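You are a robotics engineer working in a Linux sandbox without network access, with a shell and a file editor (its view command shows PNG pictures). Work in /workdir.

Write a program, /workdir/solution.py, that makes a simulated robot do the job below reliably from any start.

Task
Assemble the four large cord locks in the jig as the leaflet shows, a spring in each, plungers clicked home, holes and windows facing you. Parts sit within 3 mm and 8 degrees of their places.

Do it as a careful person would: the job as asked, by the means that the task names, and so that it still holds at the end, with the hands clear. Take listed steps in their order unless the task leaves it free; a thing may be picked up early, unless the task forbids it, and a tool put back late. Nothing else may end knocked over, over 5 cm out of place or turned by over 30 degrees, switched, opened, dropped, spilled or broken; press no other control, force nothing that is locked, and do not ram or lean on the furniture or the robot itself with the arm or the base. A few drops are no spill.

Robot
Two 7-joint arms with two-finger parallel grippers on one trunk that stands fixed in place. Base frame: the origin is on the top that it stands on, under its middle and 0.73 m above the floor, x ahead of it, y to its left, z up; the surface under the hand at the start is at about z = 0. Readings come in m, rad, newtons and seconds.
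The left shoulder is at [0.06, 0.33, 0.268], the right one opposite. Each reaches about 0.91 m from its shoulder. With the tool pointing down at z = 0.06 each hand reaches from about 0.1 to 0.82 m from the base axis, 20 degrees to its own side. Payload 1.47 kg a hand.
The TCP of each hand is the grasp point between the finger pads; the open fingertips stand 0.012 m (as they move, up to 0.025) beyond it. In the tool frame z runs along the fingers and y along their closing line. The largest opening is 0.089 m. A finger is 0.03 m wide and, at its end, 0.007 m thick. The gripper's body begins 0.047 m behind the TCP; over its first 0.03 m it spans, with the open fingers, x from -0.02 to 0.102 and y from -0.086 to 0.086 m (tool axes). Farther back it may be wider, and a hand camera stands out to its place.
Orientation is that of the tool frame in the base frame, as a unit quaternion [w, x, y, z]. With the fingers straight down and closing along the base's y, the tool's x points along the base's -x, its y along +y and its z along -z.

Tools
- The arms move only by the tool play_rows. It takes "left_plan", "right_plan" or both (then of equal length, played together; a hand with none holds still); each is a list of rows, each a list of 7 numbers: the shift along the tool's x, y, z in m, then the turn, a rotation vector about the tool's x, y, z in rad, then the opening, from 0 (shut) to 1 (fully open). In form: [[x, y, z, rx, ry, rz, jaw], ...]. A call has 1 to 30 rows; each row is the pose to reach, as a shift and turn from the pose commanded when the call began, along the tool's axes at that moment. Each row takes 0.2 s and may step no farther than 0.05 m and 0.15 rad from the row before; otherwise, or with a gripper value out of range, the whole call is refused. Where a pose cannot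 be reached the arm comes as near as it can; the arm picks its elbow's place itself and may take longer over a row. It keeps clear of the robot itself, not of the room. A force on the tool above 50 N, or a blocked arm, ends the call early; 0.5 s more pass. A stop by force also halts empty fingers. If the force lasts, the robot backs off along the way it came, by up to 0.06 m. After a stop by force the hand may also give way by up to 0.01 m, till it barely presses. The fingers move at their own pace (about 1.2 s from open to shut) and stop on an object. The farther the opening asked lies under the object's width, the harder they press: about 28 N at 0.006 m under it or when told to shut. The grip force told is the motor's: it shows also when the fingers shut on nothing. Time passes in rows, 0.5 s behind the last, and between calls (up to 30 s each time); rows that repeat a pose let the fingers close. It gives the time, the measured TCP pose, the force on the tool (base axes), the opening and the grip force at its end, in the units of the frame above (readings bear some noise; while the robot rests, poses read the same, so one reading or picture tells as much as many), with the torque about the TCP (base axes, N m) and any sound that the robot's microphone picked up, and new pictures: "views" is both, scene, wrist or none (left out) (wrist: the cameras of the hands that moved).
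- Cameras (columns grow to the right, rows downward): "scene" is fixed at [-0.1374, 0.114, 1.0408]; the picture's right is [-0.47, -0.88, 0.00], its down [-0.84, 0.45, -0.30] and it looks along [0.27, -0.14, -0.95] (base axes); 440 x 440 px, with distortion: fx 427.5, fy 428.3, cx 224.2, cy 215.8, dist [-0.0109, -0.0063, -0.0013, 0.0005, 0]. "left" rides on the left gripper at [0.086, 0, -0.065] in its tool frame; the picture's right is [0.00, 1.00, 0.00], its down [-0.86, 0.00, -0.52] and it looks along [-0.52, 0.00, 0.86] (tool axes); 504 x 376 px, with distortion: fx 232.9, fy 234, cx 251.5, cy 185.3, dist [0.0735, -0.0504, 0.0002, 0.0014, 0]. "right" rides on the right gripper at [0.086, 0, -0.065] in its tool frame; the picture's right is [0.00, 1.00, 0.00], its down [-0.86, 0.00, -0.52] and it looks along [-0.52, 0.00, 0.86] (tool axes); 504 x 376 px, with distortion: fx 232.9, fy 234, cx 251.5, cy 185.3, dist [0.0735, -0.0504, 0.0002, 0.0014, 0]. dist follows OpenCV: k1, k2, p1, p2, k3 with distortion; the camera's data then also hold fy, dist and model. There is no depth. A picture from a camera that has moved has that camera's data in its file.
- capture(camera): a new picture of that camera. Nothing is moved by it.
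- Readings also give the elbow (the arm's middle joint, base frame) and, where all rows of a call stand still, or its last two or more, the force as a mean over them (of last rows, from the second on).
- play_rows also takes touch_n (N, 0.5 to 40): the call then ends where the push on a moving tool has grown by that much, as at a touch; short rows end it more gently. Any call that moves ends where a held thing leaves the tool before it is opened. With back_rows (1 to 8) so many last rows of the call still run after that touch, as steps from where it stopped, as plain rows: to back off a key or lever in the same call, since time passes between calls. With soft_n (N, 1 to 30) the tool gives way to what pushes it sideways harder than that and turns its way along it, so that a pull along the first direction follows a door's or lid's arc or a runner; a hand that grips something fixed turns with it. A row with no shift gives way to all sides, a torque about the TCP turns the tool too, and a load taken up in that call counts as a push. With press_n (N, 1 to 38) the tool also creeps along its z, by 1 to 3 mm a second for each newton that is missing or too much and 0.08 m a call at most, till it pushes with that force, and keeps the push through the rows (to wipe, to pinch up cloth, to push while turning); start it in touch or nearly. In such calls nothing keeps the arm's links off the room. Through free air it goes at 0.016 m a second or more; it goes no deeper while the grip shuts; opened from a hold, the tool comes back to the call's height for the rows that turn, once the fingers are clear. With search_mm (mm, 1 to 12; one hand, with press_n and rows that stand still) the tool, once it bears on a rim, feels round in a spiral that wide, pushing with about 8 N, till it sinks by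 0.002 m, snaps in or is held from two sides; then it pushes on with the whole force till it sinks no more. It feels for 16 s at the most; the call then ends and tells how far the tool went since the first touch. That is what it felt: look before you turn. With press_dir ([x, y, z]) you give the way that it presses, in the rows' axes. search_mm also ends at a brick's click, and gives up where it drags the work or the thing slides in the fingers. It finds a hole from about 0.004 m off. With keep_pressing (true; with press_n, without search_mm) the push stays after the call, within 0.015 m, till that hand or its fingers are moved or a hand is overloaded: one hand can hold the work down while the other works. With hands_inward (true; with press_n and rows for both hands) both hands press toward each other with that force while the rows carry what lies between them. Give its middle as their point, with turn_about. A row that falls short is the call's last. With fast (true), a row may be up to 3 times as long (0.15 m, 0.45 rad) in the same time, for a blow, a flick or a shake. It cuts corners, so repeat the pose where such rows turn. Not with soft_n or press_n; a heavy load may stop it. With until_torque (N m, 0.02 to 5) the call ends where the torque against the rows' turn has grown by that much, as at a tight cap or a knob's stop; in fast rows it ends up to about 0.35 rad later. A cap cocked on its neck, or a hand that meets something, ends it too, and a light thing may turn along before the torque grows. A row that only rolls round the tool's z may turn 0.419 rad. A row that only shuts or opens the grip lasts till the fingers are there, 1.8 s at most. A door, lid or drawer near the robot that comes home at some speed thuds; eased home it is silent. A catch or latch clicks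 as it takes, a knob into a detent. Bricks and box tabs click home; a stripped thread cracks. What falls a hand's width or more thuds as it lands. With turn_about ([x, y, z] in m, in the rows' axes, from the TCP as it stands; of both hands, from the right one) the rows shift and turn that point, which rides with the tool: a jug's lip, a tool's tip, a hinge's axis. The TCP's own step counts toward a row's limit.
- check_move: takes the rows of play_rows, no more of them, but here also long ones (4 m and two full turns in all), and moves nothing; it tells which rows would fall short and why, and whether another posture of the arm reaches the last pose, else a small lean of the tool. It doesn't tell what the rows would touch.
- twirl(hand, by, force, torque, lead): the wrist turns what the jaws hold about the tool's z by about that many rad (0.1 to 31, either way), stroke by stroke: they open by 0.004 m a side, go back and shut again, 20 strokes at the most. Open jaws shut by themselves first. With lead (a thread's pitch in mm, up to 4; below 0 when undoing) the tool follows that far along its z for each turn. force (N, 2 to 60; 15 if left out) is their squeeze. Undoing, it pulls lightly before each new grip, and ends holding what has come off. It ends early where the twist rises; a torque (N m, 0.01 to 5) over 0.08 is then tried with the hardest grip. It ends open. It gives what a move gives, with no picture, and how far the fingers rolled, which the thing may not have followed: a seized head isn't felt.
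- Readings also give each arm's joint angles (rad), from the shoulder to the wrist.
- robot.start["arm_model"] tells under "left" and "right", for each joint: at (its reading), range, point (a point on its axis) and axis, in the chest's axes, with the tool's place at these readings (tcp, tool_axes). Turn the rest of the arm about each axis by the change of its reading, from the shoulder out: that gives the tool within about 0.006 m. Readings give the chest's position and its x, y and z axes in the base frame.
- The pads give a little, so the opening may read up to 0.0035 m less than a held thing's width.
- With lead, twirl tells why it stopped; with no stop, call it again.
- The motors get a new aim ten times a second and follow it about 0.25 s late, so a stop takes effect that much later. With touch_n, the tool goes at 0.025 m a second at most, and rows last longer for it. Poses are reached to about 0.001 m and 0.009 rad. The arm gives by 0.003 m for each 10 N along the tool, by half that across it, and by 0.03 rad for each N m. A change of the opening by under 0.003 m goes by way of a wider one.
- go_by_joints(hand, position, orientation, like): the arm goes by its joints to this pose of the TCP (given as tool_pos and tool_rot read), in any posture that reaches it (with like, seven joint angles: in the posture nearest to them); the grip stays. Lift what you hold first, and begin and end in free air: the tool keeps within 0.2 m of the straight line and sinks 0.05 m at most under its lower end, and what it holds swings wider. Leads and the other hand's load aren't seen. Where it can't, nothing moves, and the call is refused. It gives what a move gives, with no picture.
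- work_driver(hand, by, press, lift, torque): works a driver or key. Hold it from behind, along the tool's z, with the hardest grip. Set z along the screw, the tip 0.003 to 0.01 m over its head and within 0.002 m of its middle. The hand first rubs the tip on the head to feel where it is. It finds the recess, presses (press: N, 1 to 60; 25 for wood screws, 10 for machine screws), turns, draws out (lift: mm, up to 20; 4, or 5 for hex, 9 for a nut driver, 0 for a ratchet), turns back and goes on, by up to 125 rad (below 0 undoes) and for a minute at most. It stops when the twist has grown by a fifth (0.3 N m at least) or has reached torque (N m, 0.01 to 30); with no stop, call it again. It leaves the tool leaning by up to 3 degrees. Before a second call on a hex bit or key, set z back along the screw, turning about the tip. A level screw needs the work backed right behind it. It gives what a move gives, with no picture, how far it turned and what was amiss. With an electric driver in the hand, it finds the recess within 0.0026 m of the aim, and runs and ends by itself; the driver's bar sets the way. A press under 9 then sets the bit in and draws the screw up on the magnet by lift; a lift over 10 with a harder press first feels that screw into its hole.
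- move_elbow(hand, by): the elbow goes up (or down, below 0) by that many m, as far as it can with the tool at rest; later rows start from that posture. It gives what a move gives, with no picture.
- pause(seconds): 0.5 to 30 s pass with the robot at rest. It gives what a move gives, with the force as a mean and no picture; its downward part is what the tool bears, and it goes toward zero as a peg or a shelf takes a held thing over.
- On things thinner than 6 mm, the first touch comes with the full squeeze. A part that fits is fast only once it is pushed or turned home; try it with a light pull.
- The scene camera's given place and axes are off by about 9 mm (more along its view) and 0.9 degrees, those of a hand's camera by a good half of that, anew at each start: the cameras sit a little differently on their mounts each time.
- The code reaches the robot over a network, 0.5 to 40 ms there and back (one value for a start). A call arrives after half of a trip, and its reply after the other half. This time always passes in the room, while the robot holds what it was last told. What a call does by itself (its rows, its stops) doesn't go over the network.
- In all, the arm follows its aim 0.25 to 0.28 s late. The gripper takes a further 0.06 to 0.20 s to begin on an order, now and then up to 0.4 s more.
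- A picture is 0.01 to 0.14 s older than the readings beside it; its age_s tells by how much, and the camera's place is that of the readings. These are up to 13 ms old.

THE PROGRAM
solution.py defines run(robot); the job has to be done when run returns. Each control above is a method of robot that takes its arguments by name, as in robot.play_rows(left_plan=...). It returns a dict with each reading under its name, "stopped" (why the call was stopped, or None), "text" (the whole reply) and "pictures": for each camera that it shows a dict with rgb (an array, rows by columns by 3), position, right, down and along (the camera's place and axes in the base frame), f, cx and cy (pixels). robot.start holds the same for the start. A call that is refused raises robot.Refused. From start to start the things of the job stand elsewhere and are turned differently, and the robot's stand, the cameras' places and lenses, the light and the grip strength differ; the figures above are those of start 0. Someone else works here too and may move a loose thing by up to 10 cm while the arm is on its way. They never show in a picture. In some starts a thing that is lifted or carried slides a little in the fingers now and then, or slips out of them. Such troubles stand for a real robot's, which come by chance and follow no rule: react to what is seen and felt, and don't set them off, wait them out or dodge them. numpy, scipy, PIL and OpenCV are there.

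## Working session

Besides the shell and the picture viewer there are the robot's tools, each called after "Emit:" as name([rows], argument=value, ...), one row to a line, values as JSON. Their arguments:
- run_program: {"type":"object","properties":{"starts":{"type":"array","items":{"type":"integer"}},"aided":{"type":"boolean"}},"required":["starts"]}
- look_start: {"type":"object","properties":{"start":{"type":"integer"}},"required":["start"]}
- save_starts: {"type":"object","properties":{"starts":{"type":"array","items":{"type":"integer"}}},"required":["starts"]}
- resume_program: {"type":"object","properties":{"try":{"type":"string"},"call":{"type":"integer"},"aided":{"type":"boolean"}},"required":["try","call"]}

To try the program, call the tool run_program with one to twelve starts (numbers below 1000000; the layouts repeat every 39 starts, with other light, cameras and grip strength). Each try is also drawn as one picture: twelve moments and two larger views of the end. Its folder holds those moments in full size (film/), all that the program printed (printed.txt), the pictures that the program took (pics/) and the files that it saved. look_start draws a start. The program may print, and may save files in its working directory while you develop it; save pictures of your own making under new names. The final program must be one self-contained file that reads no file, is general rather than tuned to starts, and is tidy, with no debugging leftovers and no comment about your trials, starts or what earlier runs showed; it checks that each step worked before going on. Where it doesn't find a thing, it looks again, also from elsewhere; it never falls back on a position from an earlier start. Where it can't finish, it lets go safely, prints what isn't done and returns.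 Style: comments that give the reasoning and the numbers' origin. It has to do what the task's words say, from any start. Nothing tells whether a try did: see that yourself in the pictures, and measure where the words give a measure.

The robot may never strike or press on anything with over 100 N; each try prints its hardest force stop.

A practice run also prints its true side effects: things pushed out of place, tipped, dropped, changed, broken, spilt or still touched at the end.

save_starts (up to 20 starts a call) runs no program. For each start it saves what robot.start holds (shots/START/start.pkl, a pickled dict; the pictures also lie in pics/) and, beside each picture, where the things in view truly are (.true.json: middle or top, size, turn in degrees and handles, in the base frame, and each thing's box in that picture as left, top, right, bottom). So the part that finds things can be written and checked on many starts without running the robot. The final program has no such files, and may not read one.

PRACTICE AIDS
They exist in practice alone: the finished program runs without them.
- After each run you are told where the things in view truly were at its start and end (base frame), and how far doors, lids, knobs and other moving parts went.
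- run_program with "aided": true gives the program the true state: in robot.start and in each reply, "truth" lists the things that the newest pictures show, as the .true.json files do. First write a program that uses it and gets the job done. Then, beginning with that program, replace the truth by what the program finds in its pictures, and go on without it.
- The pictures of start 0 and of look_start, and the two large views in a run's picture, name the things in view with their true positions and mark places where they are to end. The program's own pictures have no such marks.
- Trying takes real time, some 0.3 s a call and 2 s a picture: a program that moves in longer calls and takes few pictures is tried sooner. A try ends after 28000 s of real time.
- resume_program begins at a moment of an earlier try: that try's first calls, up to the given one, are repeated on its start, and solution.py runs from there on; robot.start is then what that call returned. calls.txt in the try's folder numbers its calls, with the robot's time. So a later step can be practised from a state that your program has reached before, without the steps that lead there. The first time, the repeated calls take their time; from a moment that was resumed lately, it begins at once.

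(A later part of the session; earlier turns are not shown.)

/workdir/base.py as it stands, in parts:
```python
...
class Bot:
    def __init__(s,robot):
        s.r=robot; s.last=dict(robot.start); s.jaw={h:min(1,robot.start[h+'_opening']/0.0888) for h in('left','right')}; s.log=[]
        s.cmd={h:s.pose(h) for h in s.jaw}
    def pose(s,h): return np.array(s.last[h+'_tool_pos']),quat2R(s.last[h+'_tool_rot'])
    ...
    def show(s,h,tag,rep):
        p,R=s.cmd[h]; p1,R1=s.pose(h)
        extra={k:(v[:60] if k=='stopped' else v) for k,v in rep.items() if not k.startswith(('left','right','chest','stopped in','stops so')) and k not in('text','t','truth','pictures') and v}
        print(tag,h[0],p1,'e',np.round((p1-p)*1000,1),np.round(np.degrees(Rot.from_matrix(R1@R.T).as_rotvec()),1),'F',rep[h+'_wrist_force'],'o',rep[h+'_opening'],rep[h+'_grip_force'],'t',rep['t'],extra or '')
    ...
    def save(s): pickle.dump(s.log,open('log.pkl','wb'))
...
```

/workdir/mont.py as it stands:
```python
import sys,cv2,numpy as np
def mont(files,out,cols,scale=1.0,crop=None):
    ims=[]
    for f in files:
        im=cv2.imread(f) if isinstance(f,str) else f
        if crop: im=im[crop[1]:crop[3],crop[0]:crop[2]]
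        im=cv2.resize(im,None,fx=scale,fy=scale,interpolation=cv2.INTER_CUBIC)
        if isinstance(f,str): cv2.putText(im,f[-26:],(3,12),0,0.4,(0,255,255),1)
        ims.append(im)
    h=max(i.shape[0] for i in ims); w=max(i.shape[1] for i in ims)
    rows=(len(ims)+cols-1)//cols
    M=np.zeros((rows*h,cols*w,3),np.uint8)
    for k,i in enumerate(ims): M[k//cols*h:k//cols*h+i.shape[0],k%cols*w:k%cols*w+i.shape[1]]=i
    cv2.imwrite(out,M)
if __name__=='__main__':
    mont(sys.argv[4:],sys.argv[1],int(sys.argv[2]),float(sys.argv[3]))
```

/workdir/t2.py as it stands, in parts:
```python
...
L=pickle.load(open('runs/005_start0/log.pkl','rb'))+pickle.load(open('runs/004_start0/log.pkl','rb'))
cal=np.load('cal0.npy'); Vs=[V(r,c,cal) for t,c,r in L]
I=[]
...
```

View /workdir/v/a.png

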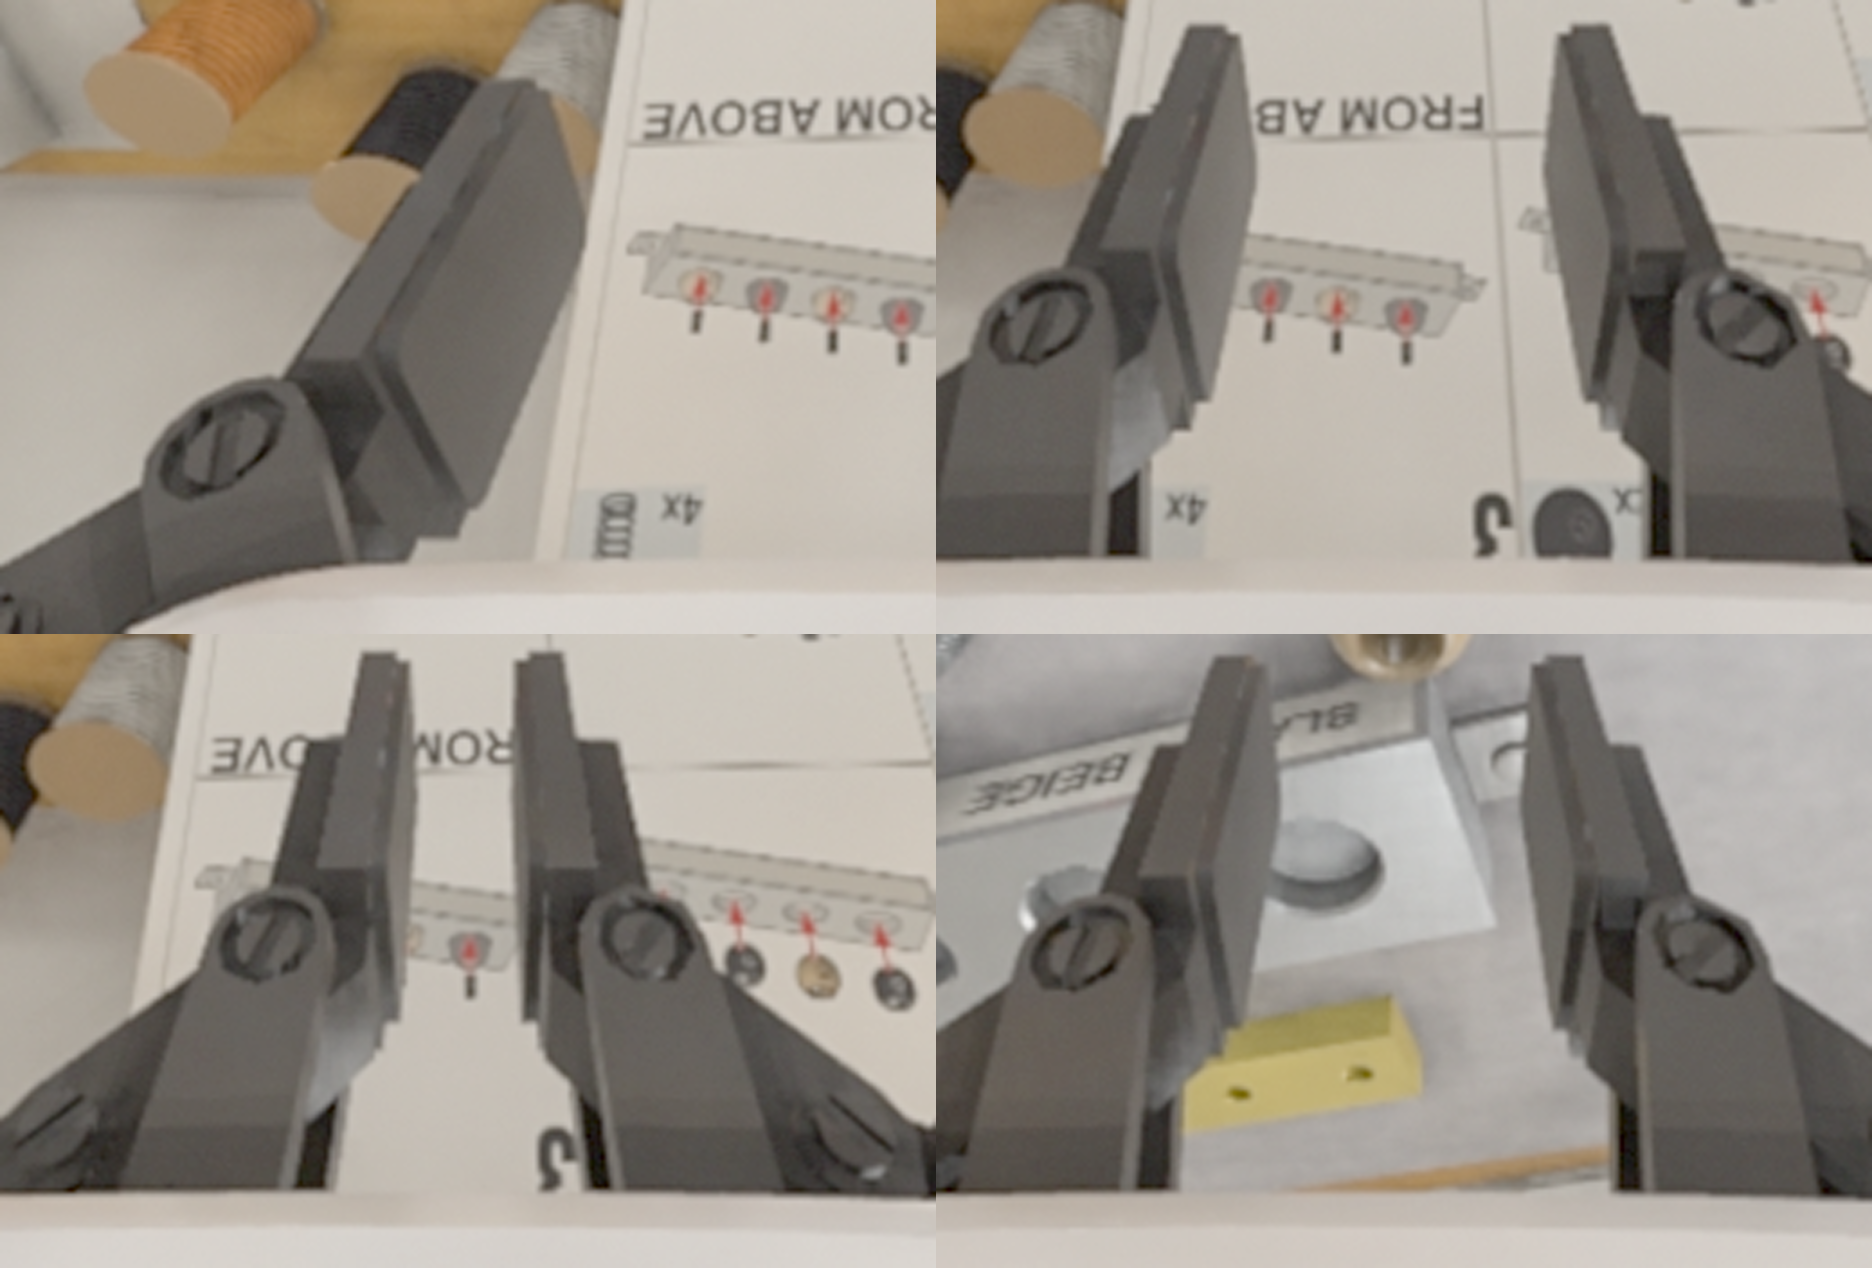

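```bash
cd /workdir; mkdir -p src; cat > src/a_geometry.py <<'E'
import itertools
from dataclasses import dataclass, field

import cv2
import numpy as np
from scipy import ndimage
from scipy.spatial.transform import Rotation

MM = 0.001
DEG = np.pi / 180
UP = np.array([0.0, 0.0, 1.0])


# ---------------------------------------------------------------- geometry

def turn(rotation_vector):
    return Rotation.from_rotvec(rotation_vector).as_matrix()


def turn_vector(matrix):
    return Rotation.from_matrix(matrix).as_rotvec()


def unit(v):
    return v / np.linalg.norm(v, axis=-1, keepdims=True)


def heading(angle):
    """Level unit vector(s) at this angle from the base's x."""
    return np.stack([np.cos(angle), np.sin(angle), np.zeros_like(angle, dtype=float)], -1)


def bearing(v):
    return np.arctan2(v[..., 1], v[..., 0])


def wrap(angle, period=2 * np.pi):
    return (angle + period / 2) % period - period / 2


def at_height(point, z):
    return np.array([point[0], point[1], z])


def level_distance(a, b):
    return np.linalg.norm(np.asarray(a)[..., :2] - np.asarray(b)[..., :2], axis=-1)


def grid(*axes):
    """All combinations of the axes' values, one to a row."""
    return np.stack(np.meshgrid(*axes, indexing="ij"), -1).reshape(-1, len(axes))


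def tool_axes(yaw, pitch=0.0):
    """Fingers down, the camera looking along `yaw`; `pitch` swings the fingertips that way."""
    return turn(yaw * UP) @ turn([0, -pitch, 0]) @ np.diag([-1.0, 1.0, -1.0])


def yaw_and_pitch(axes):
    yaw = bearing(axes[:, 1]) - np.pi / 2
    return yaw, np.arctan2(axes[:, 2] @ heading(yaw), -axes[2, 2])
E
cat > src/b_camera.py <<'E'


# ---------------------------------------------------------------- pictures

# The hand camera's nominal mount in the tool frame (robot description).
MOUNT_PLACE = np.array([0.086, 0.0, -0.065])
MOUNT_AXES = turn([0, -np.arctan2(0.5167, 0.8562), 0]) @ turn([0, 0, np.pi / 2])


class View:
    """A picture together with its camera's pose.

    `mount` is the camera's mounting error: a shift and a rotation vector in its own axes.
    """

    def __init__(self, picture, mount=np.zeros(6), opening=0.0):
        self.rgb = np.asarray(picture["rgb"], np.float32)
        self.height, self.width = self.rgb.shape[:2]
        self.focal = np.array([picture["f"], picture.get("fy", picture["f"])])
        self.centre = np.array([picture["cx"], picture["cy"]])
        self.distortion = np.array(picture.get("dist", np.zeros(5)), float)
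        self.told_place = np.array(picture["position"], float)
        self.told_axes = Rotation.from_matrix(
            np.column_stack([picture["right"], picture["down"], picture["along"]])).as_matrix()
        # For a hand camera: the tool's pose at the picture, and the fingers' opening.
        self.tool_axes = self.told_axes @ MOUNT_AXES.T
        self.tool_place = self.told_place - self.tool_axes @ MOUNT_PLACE
        self.opening = opening
        self.set_mount(mount)

    def set_mount(self, mount):
        self.place = self.told_place + self.told_axes @ mount[:3]
        self.axes = self.told_axes @ turn(mount[3:6])

    def from_tool(self, points):
        return self.tool_place + points @ self.tool_axes.T

    def to_tool(self, points):
        return (points - self.tool_place) @ self.tool_axes

    def project(self, points):
        """Pixels of points in the base frame; what is far out of view lands far outside."""
        local = (points - self.place) @ self.axes
        xy = local[..., :2] / np.maximum(local[..., 2:], 1e-4)
        x, y = xy[..., 0], xy[..., 1]
        r2 = np.minimum(x * x + y * y, 2.0)  # the lens polynomial folds back beyond the corners
        k1, k2, p1, p2, k3 = self.distortion
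        gain = 1 + r2 * (k1 + r2 * (k2 + r2 * k3))
        bent = np.stack([x * gain + 2 * p1 * x * y + p2 * (r2 + 2 * x * x),
                         y * gain + 2 * p2 * x * y + p1 * (r2 + 2 * y * y)], -1)
        return np.clip(bent * self.focal + self.centre, -1e4, 1e4)

    def in_frame(self, pixels, margin=1):
        return ((pixels >= margin) & (pixels <= [self.width - 1 - margin, self.height - 1 - margin])).all(-1)

    def read(self, pixels, image=None):
        """Interpolated values of the picture (or of an image made from it) at these pixels."""
        image = self.rgb if image is None else image
        flat = pixels.reshape(-1, 2).astype(np.float32)
        padded = np.resize(flat, (-(-len(flat) // 1024), 1024, 2))  # remap limits a side's length
        values = cv2.remap(image, padded, None, cv2.INTER_LINEAR, borderMode=cv2.BORDER_REPLICATE)
        return values.reshape(-1, *image.shape[2:])[:len(flat)].reshape(pixels.shape[:-1] + image.shape[2:])

    def colours(self, points):
        return self.read(self.project(points))
E
cat > t3.py <<'E'
exec(open('src/a_geometry.py').read()); exec(open('src/b_camera.py').read())
import pickle
from scipy.optimize import least_squares
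np.set_printoptions(suppress=True,precision=4,linewidth=200)
print(MOUNT_AXES.T)
L=sum([pickle.load(open(f'runs/{r}_start0/log.pkl','rb')) for r in('005','004','006')],[])
Vs=[View(r['pictures'][c],opening=r[c+'_opening']) for t,c,r in L if c=='right']
def box_sil(v,c,yaw,size):
    P=[];T=[];h=np.array(size)/2;R=turn(yaw*UP); cam=(v.place-c)@R
    for ax in range(3):
        a,b=[i for i in range(3) if i!=ax]
        for sa,sb in itertools.product((-1,1),(-1,1)):
            if (sa*cam[a]>h[a])!=(sb*cam[b]>h[b]):
                for t in np.arange(-h[ax]+0.003,h[ax]-0.002,0.003):
                    p=np.zeros(3);p[ax]=t;p[a]=sa*h[a];p[b]=sb*h[b];P.append(p);T.append(np.eye(3)[ax])
    return np.array(P),np.array(T)
x=np.r_[np.load('cal0.npy'),0.36,0.07,0,0,0]
for w in(4,2.5,2):
    obs=[]
    for v in Vs:
        v.set_mount(x); c=np.array([x[6],x[7],0.006+x[10]]); P,T=box_sil(v,c,x[8],(0.03,0.136,0.012)); R=turn(x[8]*UP)
        px=v.project(P@R.T+c); t=unit(v.project((P+T*1e-4)@R.T+c)-px); n=t[:,::-1]*[1,-1]; n*=np.sign(((px-v.project(c))*n).sum(1))[:,None]
        s=np.arange(-w-1,w+1.01,0.25); col=v.read(px[:,None]+s[None,:,None]*n[:,None]); Y=col[...,1]-col[...,2]
        g=Y[:,:-4]-Y[:,4:]; k=g.argmax(1); ok=v.in_frame(px,8)&(Y[:,0]>30)&(Y[:,-1]<15)&(col[:,-1,1]>50)&(k>0)&(k<g.shape[1]-1)
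        gg=np.maximum(g-0.4*g.max(1,keepdims=True),0); off=(gg*s[2:-2]).sum(1)/(gg.sum(1)+1e-9)
        if ok.sum()>30: obs.append((v,P[ok],(px+off[:,None]*n)[ok],n[ok]))
    def res(x):
        o=[]
        for v,P,q,n in obs:
            v.set_mount(x); o.append(((v.project(P@turn(x[8]*UP).T+[x[6],x[7],0.006+x[10]])-q)*n).sum(1)+x[9])
        return np.concatenate(o)
    s=least_squares(res,x,x_scale=1e-3,loss='cauchy',f_scale=0.5); x=s.x; print(len(obs),x,np.median(abs(s.fun)))
for v,P,q,n in obs:
    v.set_mount(x); r=((v.project(P@turn(x[8]*UP).T+[x[6],x[7],0.006+x[10]])-q)*n).sum(1)+x[9]
    d=np.linalg.lstsq(n,r,rcond=None)[0]; print(Vs.index(v),np.degrees(yaw_and_pitch(v.tool_axes)).round(),np.linalg.norm(v.place-[.36,.07,0]).round(2),d.round(2),np.std(r-n@d).round(2))
np.save('cal0.npy',x[:6])
E
python3 t3.py
```

```text
[[ 0.      1.      0.    ]
 [-0.8562  0.     -0.5167]
 [-0.5167  0.      0.8562]]
46 [ 0.0025  0.0049 -0.0071 -0.0072 -0.004   0.0007  0.3609  0.0698  0.0002 -0.2337  0.0004] 0.15170550320466508
48 [ 0.0026  0.0048 -0.0071 -0.0076 -0.0043  0.0008  0.3609  0.0698  0.     -0.2282  0.0003] 0.1477962977973269
46 [ 0.0025  0.0049 -0.0071 -0.0074 -0.0039  0.0007  0.3609  0.0698  0.0003 -0.2305  0.0004] 0.14312903053773746
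0 [-0.  0.] 0.25 [-0.09  0.05] 0.15
1 [-45.   0.] 0.24 [0.05 0.1 ] 0.08
2 [-90.  -0.] 0.22 [-0.02 -0.28] 0.15
3 [-135.   -0.] 0.21 [ 0.06 -0.02] 0.19
4 [35.  0.] 0.24 [0.13 0.  ] 0.12
5 [  0. -20.] 0.22 [-0.13 -0.09] 0.13
6 [-0. 15.] 0.25 [ 0.17 -0.06] 0.1
7 [-16.  25.] 0.25 [0.81 0.04] 0.21
12 [ 6. 20.] 0.16 [-0.23 -0.08] 0.14
15 [-0.  0.] 0.36 [ 0.2  -0.47] 0.19
16 [ 0. 25.] 0.27 [ 0.28 -0.11] 0.09
17 [ 0. 25.] 0.24 [-0.03  0.17] 0.22
18 [-0. 25.] 0.24 [ 0.56 -0.09] 0.2
19 [-0. 25.] 0.15 [-0.27 -0.04] 0.12
20 [-0. -0.] 0.25 [-0.06 -0.02] 0.12
21 [-0.  0.] 0.21 [0.2  0.21] 0.12
22 [-0. 20.] 0.26 [-0.15  0.25] 0.1
23 [-0. -0.] 0.31 [ 0.21 -0.05] 0.12
24 [ 0. -0.] 0.28 [-0.17 -0.1 ] 0.2
26 [-0. -0.] 0.35 [-0.4   0.03] 0.08
28 [0. 0.] 0.23 [-0.2   0.28] 0.26
29 [ 0. -0.] 0.19 [-0.61 -0.01] 0.11
30 [ 0. -0.] 0.23 [-0.23  0.06] 0.23
31 [ 0. -0.] 0.23 [-0.1   0.03] 0.14
32 [ 0. -0.] 0.23 [-0.48 -0.13] 0.21
33 [ 0. -0.] 0.23 [-0.1   0.17] 0.24
34 [ 0. -0.] 0.23 [-0.36 -0.06] 0.16
35 [ 0. -0.] 0.23 [-0.44  0.02] 0.14
36 [-16.   0.] 0.3 [-0.11  0.17] 0.12
38 [-16.   0.] 0.3 [ 0.02 -0.03] 0.12
39 [-0.  0.] 0.23 [ 0.31 -0.14] 0.12
40 [-0.  0.] 0.22 [-0.02 -0.12] 0.1
41 [-0.  0.] 0.22 [-0.15  0.03] 0.11
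42 [-0.  0.] 0.24 [ 0.33 -0.11] 0.1
43 [-0.  0.] 0.32 [-0.95 -0.16] 0.07
44 [-0. -0.] 0.32 [-0.85 -0.04] 0.06
45 [-0.  0.] 0.35 [-0.63  0.06] 0.11
46 [-0. -0.] 0.23 [-0.03 -0.11] 0.15
47 [-0. -0.] 0.23 [0.1  0.16] 0.12
48 [-0. -0.] 0.23 [-0.23  0.23] 0.14
49 [0. 0.] 0.17 [-0.11 -0.32] 0.09
53 [ 0. -0.] 0.24 [ 0.02 -0.02] 0.11
54 [0. 0.] 0.23 [0.06 0.01] 0.14
55 [0. 0.] 0.23 [0.22 0.1 ] 0.1
56 [ 0. -0.] 0.24 [0.1  0.33] 0.16
57 [ 0. -0.] 0.24 [-0.04  0.22] 0.1<string>:25: RuntimeWarning: invalid value encountered in divide
```

```bash
cd /workdir; cat >> t3.py <<'E'
print('--- with intrinsics')
F0=Vs[0].focal.copy(); C0=Vs[0].centre.copy(); D0=Vs[0].distortion.copy()
for mode in range(5):
    def res2(y):
        for v in Vs:
            v.focal=F0*(1+y[11]*(mode>=1)); v.centre=C0+y[12:14]*1000*(mode>=2); v.distortion=D0+np.array([y[14],y[15],0,0,0])*(mode>=3)
        return res(y[:11])
    s=least_squares(res2,np.r_[x,0,0,0,0,0],x_scale=1e-3,loss='cauchy',f_scale=0.5); print(mode,s.x,s.cost)
    if mode==3: break
for v,P,q,n in obs:
    y=s.x; res2(y); r=((v.project(P@turn(y[8]*UP).T+[y[6],y[7],0.006+y[10]])-q)*n).sum(1)+y[9]
    d=np.linalg.lstsq(n,r,rcond=None)[0]; print(Vs.index(v),d.round(1),end=';')
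E
python3 t3.py 2>&1 | sed -n '/---/,$p'
```

```text
--- with intrinsics
0 [ 0.0025  0.0049 -0.0071 -0.0074 -0.0039  0.0007  0.3609  0.0698  0.0003 -0.2306  0.0004  0.      0.      0.      0.      0.    ] 75.02379438097091
1 [ 0.0025  0.0049 -0.0069 -0.0073 -0.004   0.0006  0.3609  0.0698  0.0003 -0.2326  0.0004 -0.0014  0.      0.      0.      0.    ] 74.63369981441181
2 [ 0.0023  0.0049 -0.0069 -0.0075 -0.0043  0.0007  0.3609  0.0698  0.0003 -0.2314  0.0004 -0.0012 -0.0004  0.0001  0.      0.    ] 73.87780080466779
3 [ 0.0021  0.0049 -0.0068 -0.0076 -0.0038  0.001   0.3609  0.0698  0.0001 -0.2268  0.0004 -0.0025 -0.0003  0.0001  0.0013  0.0003] 71.75536498295145
0 [-0.2  0. ];1 [-0.   0.1];2 [-0.  -0.3];3 [0.1 0. ];4 [0.1 0. ];5 [-0.2 -0.1];6 [ 0.1 -0.1];7 [0.8 0. ];12 [ 0.  -0.1];15 [ 0.  -0.4];16 [ 0.2 -0. ];17 [-0.2  0.2];18 [ 0.6 -0.1];19 [-0.1 -0. ];20 [-0.1 -0. ];21 [0.2 0.2];22 [-0.2  0.2];23 [ 0.2 -0.1];24 [-0.2 -0.1];26 [-0.3 -0. ];28 [-0.2  0.3];29 [-0.5  0. ];30 [-0.2  0.1];31 [-0.  0.];32 [-0.5 -0.1];33 [-0.1  0.2];34 [-0.3 -0.1];35 [-0.4  0. ];36 [-0.1  0.1];38 [-0.  -0.1];39 [ 0.3 -0.1];40 [-0.  -0.1];41 [-0.1  0. ];42 [ 0.4 -0.1];43 [ 0.3 -0.2];44 [-0.7  0. ];45 [-0.8  0. ];46 [-0.  -0.1];47 [0.1 0.2];48 [-0.2  0.2];49 [-0.1 -0.3];53 [ 0. -0.];54 [0.1 0. ];55 [0.2 0.1];56 [0.1 0.3];57 [-0.   0.2];
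```

```bash
cd /workdir
cat > t4.py <<'E'
exec(open('src/a_geometry.py').read()); exec(open('src/b_camera.py').read())
import pickle
from mont import mont
from scipy.optimize import least_squares
np.set_printoptions(suppress=True,precision=4,linewidth=200)
L=sum([pickle.load(open(f'runs/{r}_start0/log.pkl','rb')) for r in('004','006','007')],[])
cal=np.load('cal0.npy')
Vs=[View(r['pictures'][c],cal,opening=r[c+'_opening']) for t,c,r in L if c=='right']
Vs=[v for v in Vs if 0.012<v.opening<0.089]; print([v.opening for v in Vs])
def tip(o): return 0.012+0.055*(np.sqrt(1-(o/.11-.1625)**2)-.7643)
def segs(g):
    a,p1,zt,c,p2,d,b,y0,zp=g
    return [((a,2.7,zt),(a,p1-0.8,zt)),((a,p1,zt-1.5),(a,p1,zt-10)),((c,p2,-d-1.5),(c,p2,-d-13)),((-b,y0,-35),(-b,y0,-5)),((-11,y0,zp),(11,y0,zp)),((c,p1+2.5,-d),(c,p2-0.7,-d))][::1]
def pts(v,g):
    P=[];T=[];K=[]
    for side in(1,-1):
        for k,(A,B) in enumerate(segs(g)):
            if k==5 and v.opening>0.03: continue
            if k==2 and v.opening>0.05: continue
            A=np.array(A,float);B=np.array(B,float);n=[4,8,12,16,10,3][k]
            for t in np.linspace(0,1,n):
                P.append(((A+t*(B-A))*MM+[0,v.opening/2,tip(v.opening)])*[1,side,1]); T.append(unit(B-A)*[1,side,1]*side*(-1 if k==4 and 0 else 1)); K.append(k)
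    return np.array(P),np.array(T),np.array(K)
g=np.array([16,7,0,8,12,16,15,0,-1.]); x=np.r_[g,0,0]
def draw():
  I=[]
  for v in [Vs[i] for i in(20,17,24,25)]:
    P,T,K=pts(v,x[:9]); px=v.project(v.from_tool(P+[0,x[10]*MM,0])); im=cv2.resize((255*(v.rgb[195:340,170:330,::-1]/255)**.5).astype('uint8'),None,fx=5.5,fy=5.5,interpolation=cv2.INTER_CUBIC)
    for p in (px-[170,195]+.5)*5.5-.5: cv2.circle(im,tuple(np.round(p).astype(int).tolist()),1,(0,0,255),-1)
    I.append(im)
  mont(I,'v/a.png',2)
for w in(4,3,2,2):
    obs=[]
    for v in Vs:
        P,T,K=pts(v,x[:9]); P=P+[0,x[10]*MM,0]; px=v.project(v.from_tool(P)); t=unit(v.project(v.from_tool(P+T*1e-4))-px); n=t[:,::-1]*[1,-1]
        s=np.arange(-w-1,w+1.01,0.25); Y=v.read(px[:,None]+s[None,:,None]*n[:,None]).mean(-1)
        if w==4 and v is Vs[24]: print([(k,(Y[K==k,-1]-Y[K==k,0]).mean().round()) for k in range(6)])
        sg=np.sign((Y[:,-1]-Y[:,0])); Y=Y*sg[:,None]
        gr=Y[:,4:]-Y[:,:-4]; gg=np.maximum(gr-0.4*gr.max(1,keepdims=True),0); off=(gg*s[2:-2]).sum(1)/(gg.sum(1)+1e-9); ok=gr.max(1)>20
        obs.append((v,ok,px+off[:,None]*n,n*sg[:,None]))
    def res(x):
        o=[(((v.project(v.from_tool(pts(v,x[:9])[0]+[0,x[10]*MM,0]))-q)*n).sum(1)+x[9])[ok] for v,ok,q,n in obs]
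        return np.concatenate(o+[(x[:9]-g)*0.3])
    s=least_squares(res,x,loss='cauchy',f_scale=0.3,max_nfev=8); x=s.x; print(x,np.median(abs(s.fun)))
draw()
E
python3 t4.py
```

```text
[0.0888, 0.0888, 0.0888, 0.0888, 0.0888, 0.0888, 0.0888, 0.0888, 0.0888, 0.0888, 0.0888, 0.0888, 0.0888, 0.0888, 0.0888, 0.0618, 0.0444, 0.0309, 0.018, 0.0375, 0.0375, 0.0269, 0.0269, 0.0269, 0.0335, 0.0335, 0.0194, 0.0121, 0.0121, 0.024, 0.0145, 0.0145, 0.0145, 0.0145, 0.0204, 0.0204, 0.0448, 0.0888, 0.0439, 0.0143]
[(0, np.float32(76.0)), (1, np.float32(114.0)), (2, np.float32(117.0)), (3, np.float32(58.0)), (4, np.float32(31.0)), (5, np.float32(nan))]
[15.7977  6.83   -0.3991  8.5832 13.4396 15.89   14.7309  0.1086 -1.761   0.0436  0.2569] 0.1977106973749076
[15.9019  7.3156 -2.1374  8.1465 14.1759 12.0738 14.5312 -0.4974 -1.815  -1.0628  0.2601] 0.1794644842269122
[15.9069  7.2425 -2.558   8.4797 13.9602 12.4207 14.5101 -0.4227 -1.8523 -0.8902  0.2567] 0.15025555171038546
[15.9135  7.1944 -2.6613  8.4165 13.9363 12.4139 14.5194 -0.3689 -1.8495 -0.7882  0.2562] 0.15124063959919354/workdir/t4.py:37: RuntimeWarning: Mean of empty slice.
  if w==4 and v is Vs[24]: print([(k,(Y[K==k,-1]-Y[K==k,0]).mean().round()) for k in range(6)])
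numpy/_core/_methods.py:144: RuntimeWarning: invalid value encountered in divide
  ret = ret.dtype.type(ret / rcount)
```

View /workdir/v/a.png

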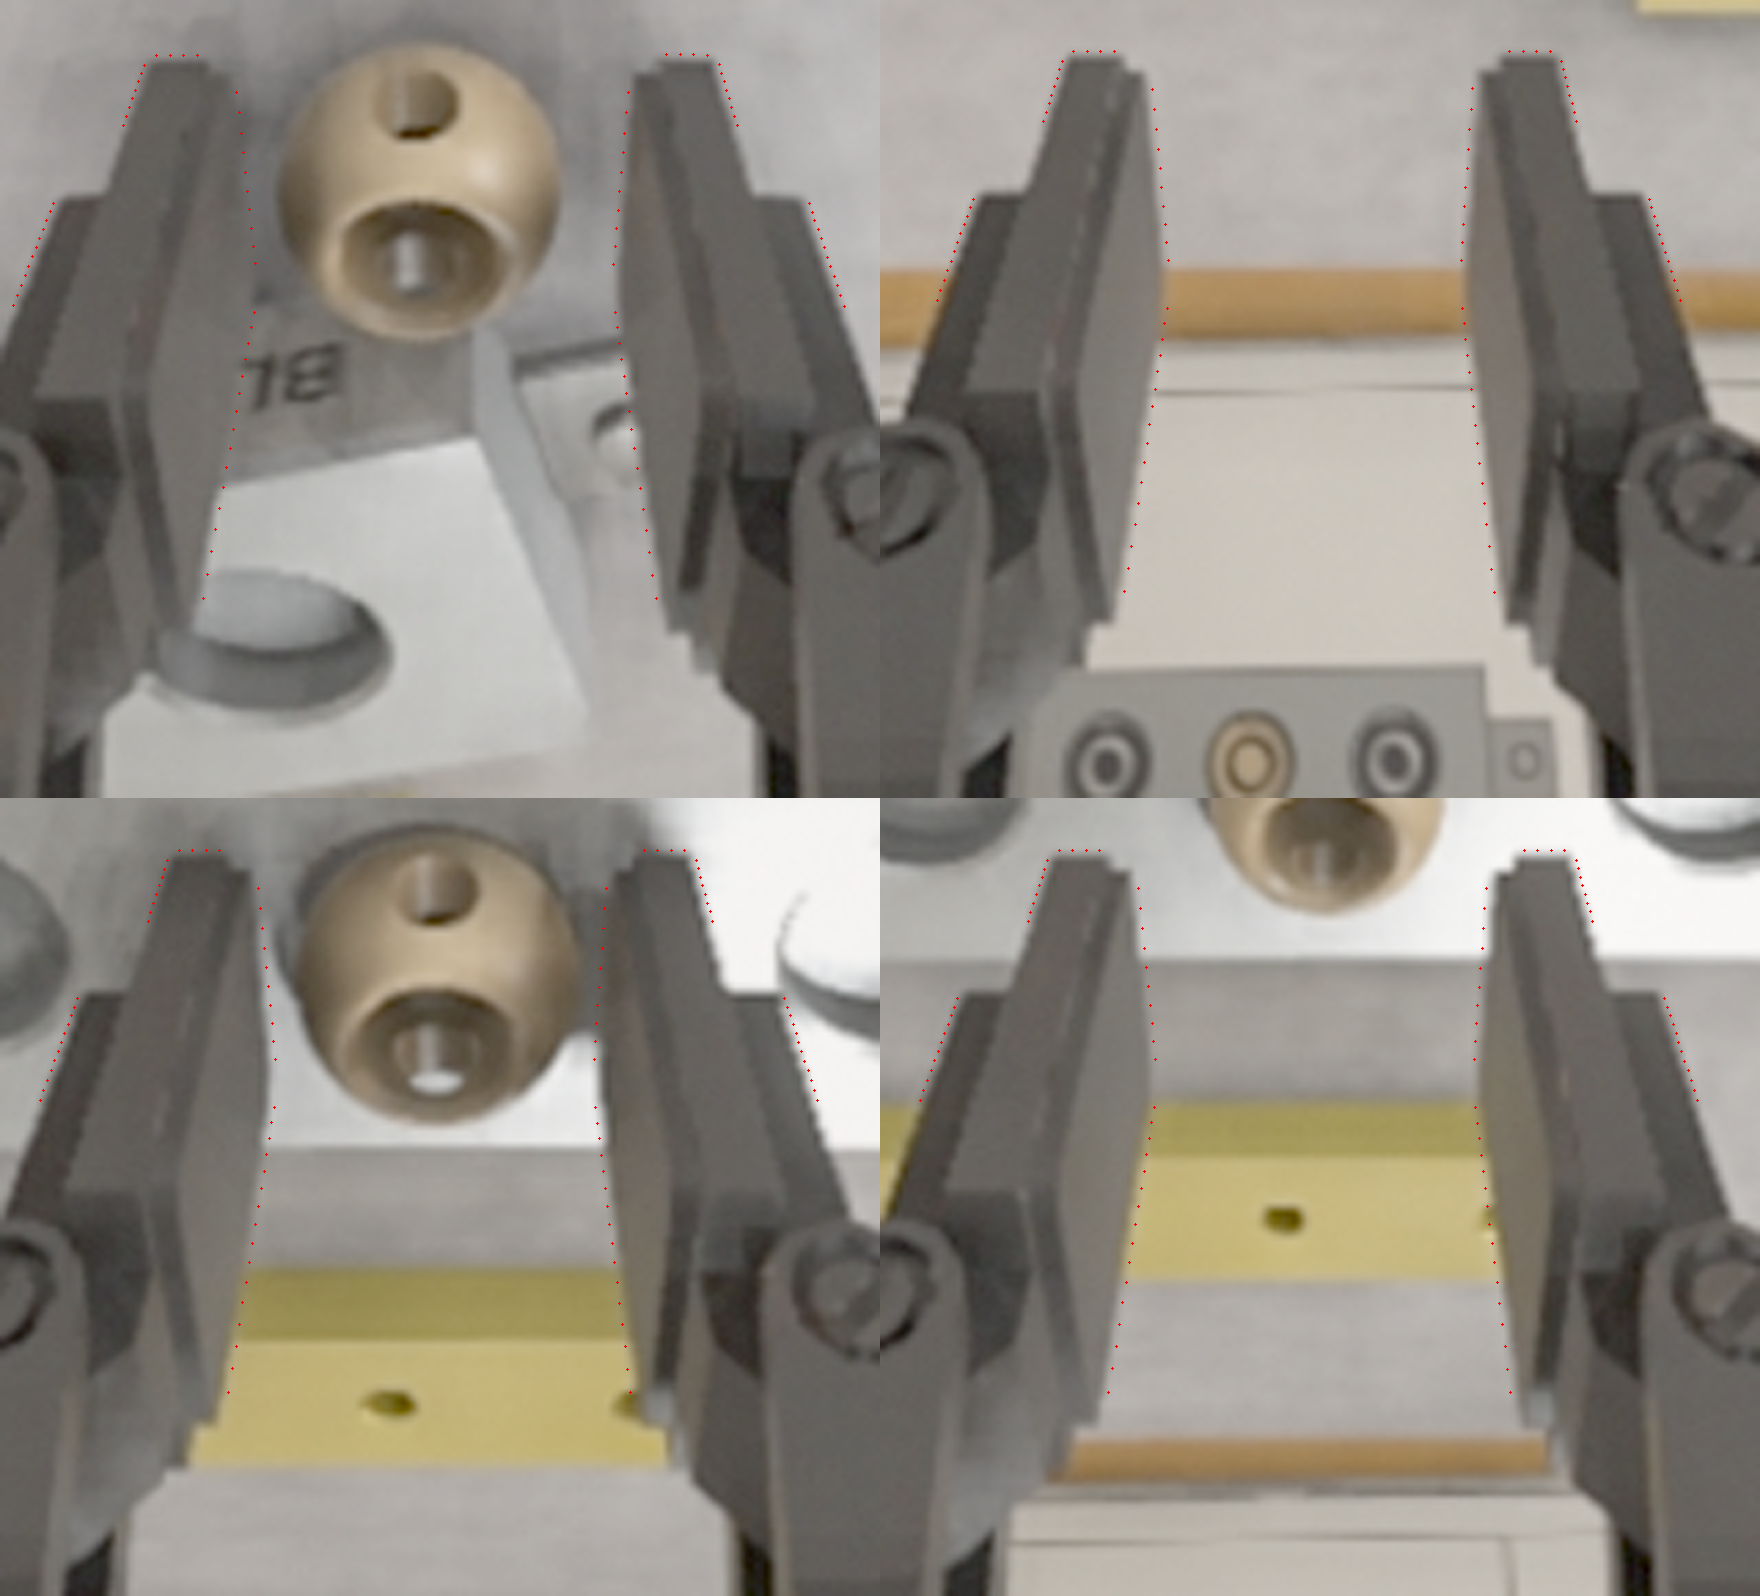

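```bash
cd /workdir && ls && cat src/a_geometry.py src/b_camera.py
```

```text
base.py
cal0.npy
ex.py
lay.py
lay2.py
mont.py
off.py
pics
runs
shots
solution.py
src
start0
t1.py
t2.py
t3.py
t4.py
tr.py
v
import itertools
from dataclasses import dataclass, field

import cv2
import numpy as np
from scipy import ndimage
from scipy.spatial.transform import Rotation

MM = 0.001
DEG = np.pi / 180
UP = np.array([0.0, 0.0, 1.0])


# ---------------------------------------------------------------- geometry

def turn(rotation_vector):
    return Rotation.from_rotvec(rotation_vector).as_matrix()


def turn_vector(matrix):
    return Rotation.from_matrix(matrix).as_rotvec()


def unit(v):
    return v / np.linalg.norm(v, axis=-1, keepdims=True)


def heading(angle):
    """Level unit vector(s) at this angle from the base's x."""
    return np.stack([np.cos(angle), np.sin(angle), np.zeros_like(angle, dtype=float)], -1)


def bearing(v):
    return np.arctan2(v[..., 1], v[..., 0])


def wrap(angle, period=2 * np.pi):
    return (angle + period / 2) % period - period / 2


def at_height(point, z):
    return np.array([point[0], point[1], z])


def level_distance(a, b):
    return np.linalg.norm(np.asarray(a)[..., :2] - np.asarray(b)[..., :2], axis=-1)


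def grid(*axes):
    """All combinations of the axes' values, one to a row."""
    return np.stack(np.meshgrid(*axes, indexing="ij"), -1).reshape(-1, len(axes))


def tool_axes(yaw, pitch=0.0):
    """Fingers down, the camera looking along `yaw`; `pitch` swings the fingertips that way."""
    return turn(yaw * UP) @ turn([0, -pitch, 0]) @ np.diag([-1.0, 1.0, -1.0])


def yaw_and_pitch(axes):
    yaw = bearing(axes[:, 1]) - np.pi / 2
    return yaw, np.arctan2(axes[:, 2] @ heading(yaw), -axes[2, 2])


# ---------------------------------------------------------------- pictures

# The hand camera's nominal mount in the tool frame (robot description).
MOUNT_PLACE = np.array([0.086, 0.0, -0.065])
MOUNT_AXES = turn([0, -np.arctan2(0.5167, 0.8562), 0]) @ turn([0, 0, np.pi / 2])


class View:
    """A picture together with its camera's pose.

    `mount` is the camera's mounting error: a shift and a rotation vector in its own axes.
    """

    def __init__(self, picture, mount=np.zeros(6), opening=0.0):
        self.rgb = np.asarray(picture["rgb"], np.float32)
        self.height, self.width = self.rgb.shape[:2]
        self.focal = np.array([picture["f"], picture.get("fy", picture["f"])])
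        self.centre = np.array([picture["cx"], picture["cy"]])
        self.distortion = np.array(picture.get("dist", np.zeros(5)), float)
        self.told_place = np.array(picture["position"], float)
        self.told_axes = Rotation.from_matrix(
            np.column_stack([picture["right"], picture["down"], picture["along"]])).as_matrix()
        # For a hand camera: the tool's pose at the picture, and the fingers' opening.
        self.tool_axes = self.told_axes @ MOUNT_AXES.T
        self.tool_place = self.told_place - self.tool_axes @ MOUNT_PLACE
        self.opening = opening
        self.set_mount(mount)

    def set_mount(self, mount):
        self.place = self.told_place + self.told_axes @ mount[:3]
        self.axes = self.told_axes @ turn(mount[3:6])

    def from_tool(self, points):
        return self.tool_place + points @ self.tool_axes.T

    def to_tool(self, points):
        return (points - self.tool_place) @ self.tool_axes

    def project(self, points):
        """Pixels of points in the base frame; what is far out of view lands far outside."""
        local = (points - self.place) @ self.axes
        xy = local[..., :2] / np.maximum(local[..., 2:], 1e-4)
        x, y = xy[..., 0], xy[..., 1]
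        r2 = np.minimum(x * x + y * y, 2.0)  # the lens polynomial folds back beyond the corners
        k1, k2, p1, p2, k3 = self.distortion
        gain = 1 + r2 * (k1 + r2 * (k2 + r2 * k3))
        bent = np.stack([x * gain + 2 * p1 * x * y + p2 * (r2 + 2 * x * x),
                         y * gain + 2 * p2 * x * y + p1 * (r2 + 2 * y * y)], -1)
        return np.clip(bent * self.focal + self.centre, -1e4, 1e4)

    def in_frame(self, pixels, margin=1):
        return ((pixels >= margin) & (pixels <= [self.width - 1 - margin, self.height - 1 - margin])).all(-1)

    def read(self, pixels, image=None):
        """Interpolated values of the picture (or of an image made from it) at these pixels."""
        image = self.rgb if image is None else image
        flat = pixels.reshape(-1, 2).astype(np.float32)
        padded = np.resize(flat, (-(-len(flat) // 1024), 1024, 2))  # remap limits a side's length
        values = cv2.remap(image, padded, None, cv2.INTER_LINEAR, borderMode=cv2.BORDER_REPLICATE)
        return values.reshape(-1, *image.shape[2:])[:len(flat)].reshape(pixels.shape[:-1] + image.shape[2:])

    def colours(self, points):
        return self.read(self.project(points))
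```

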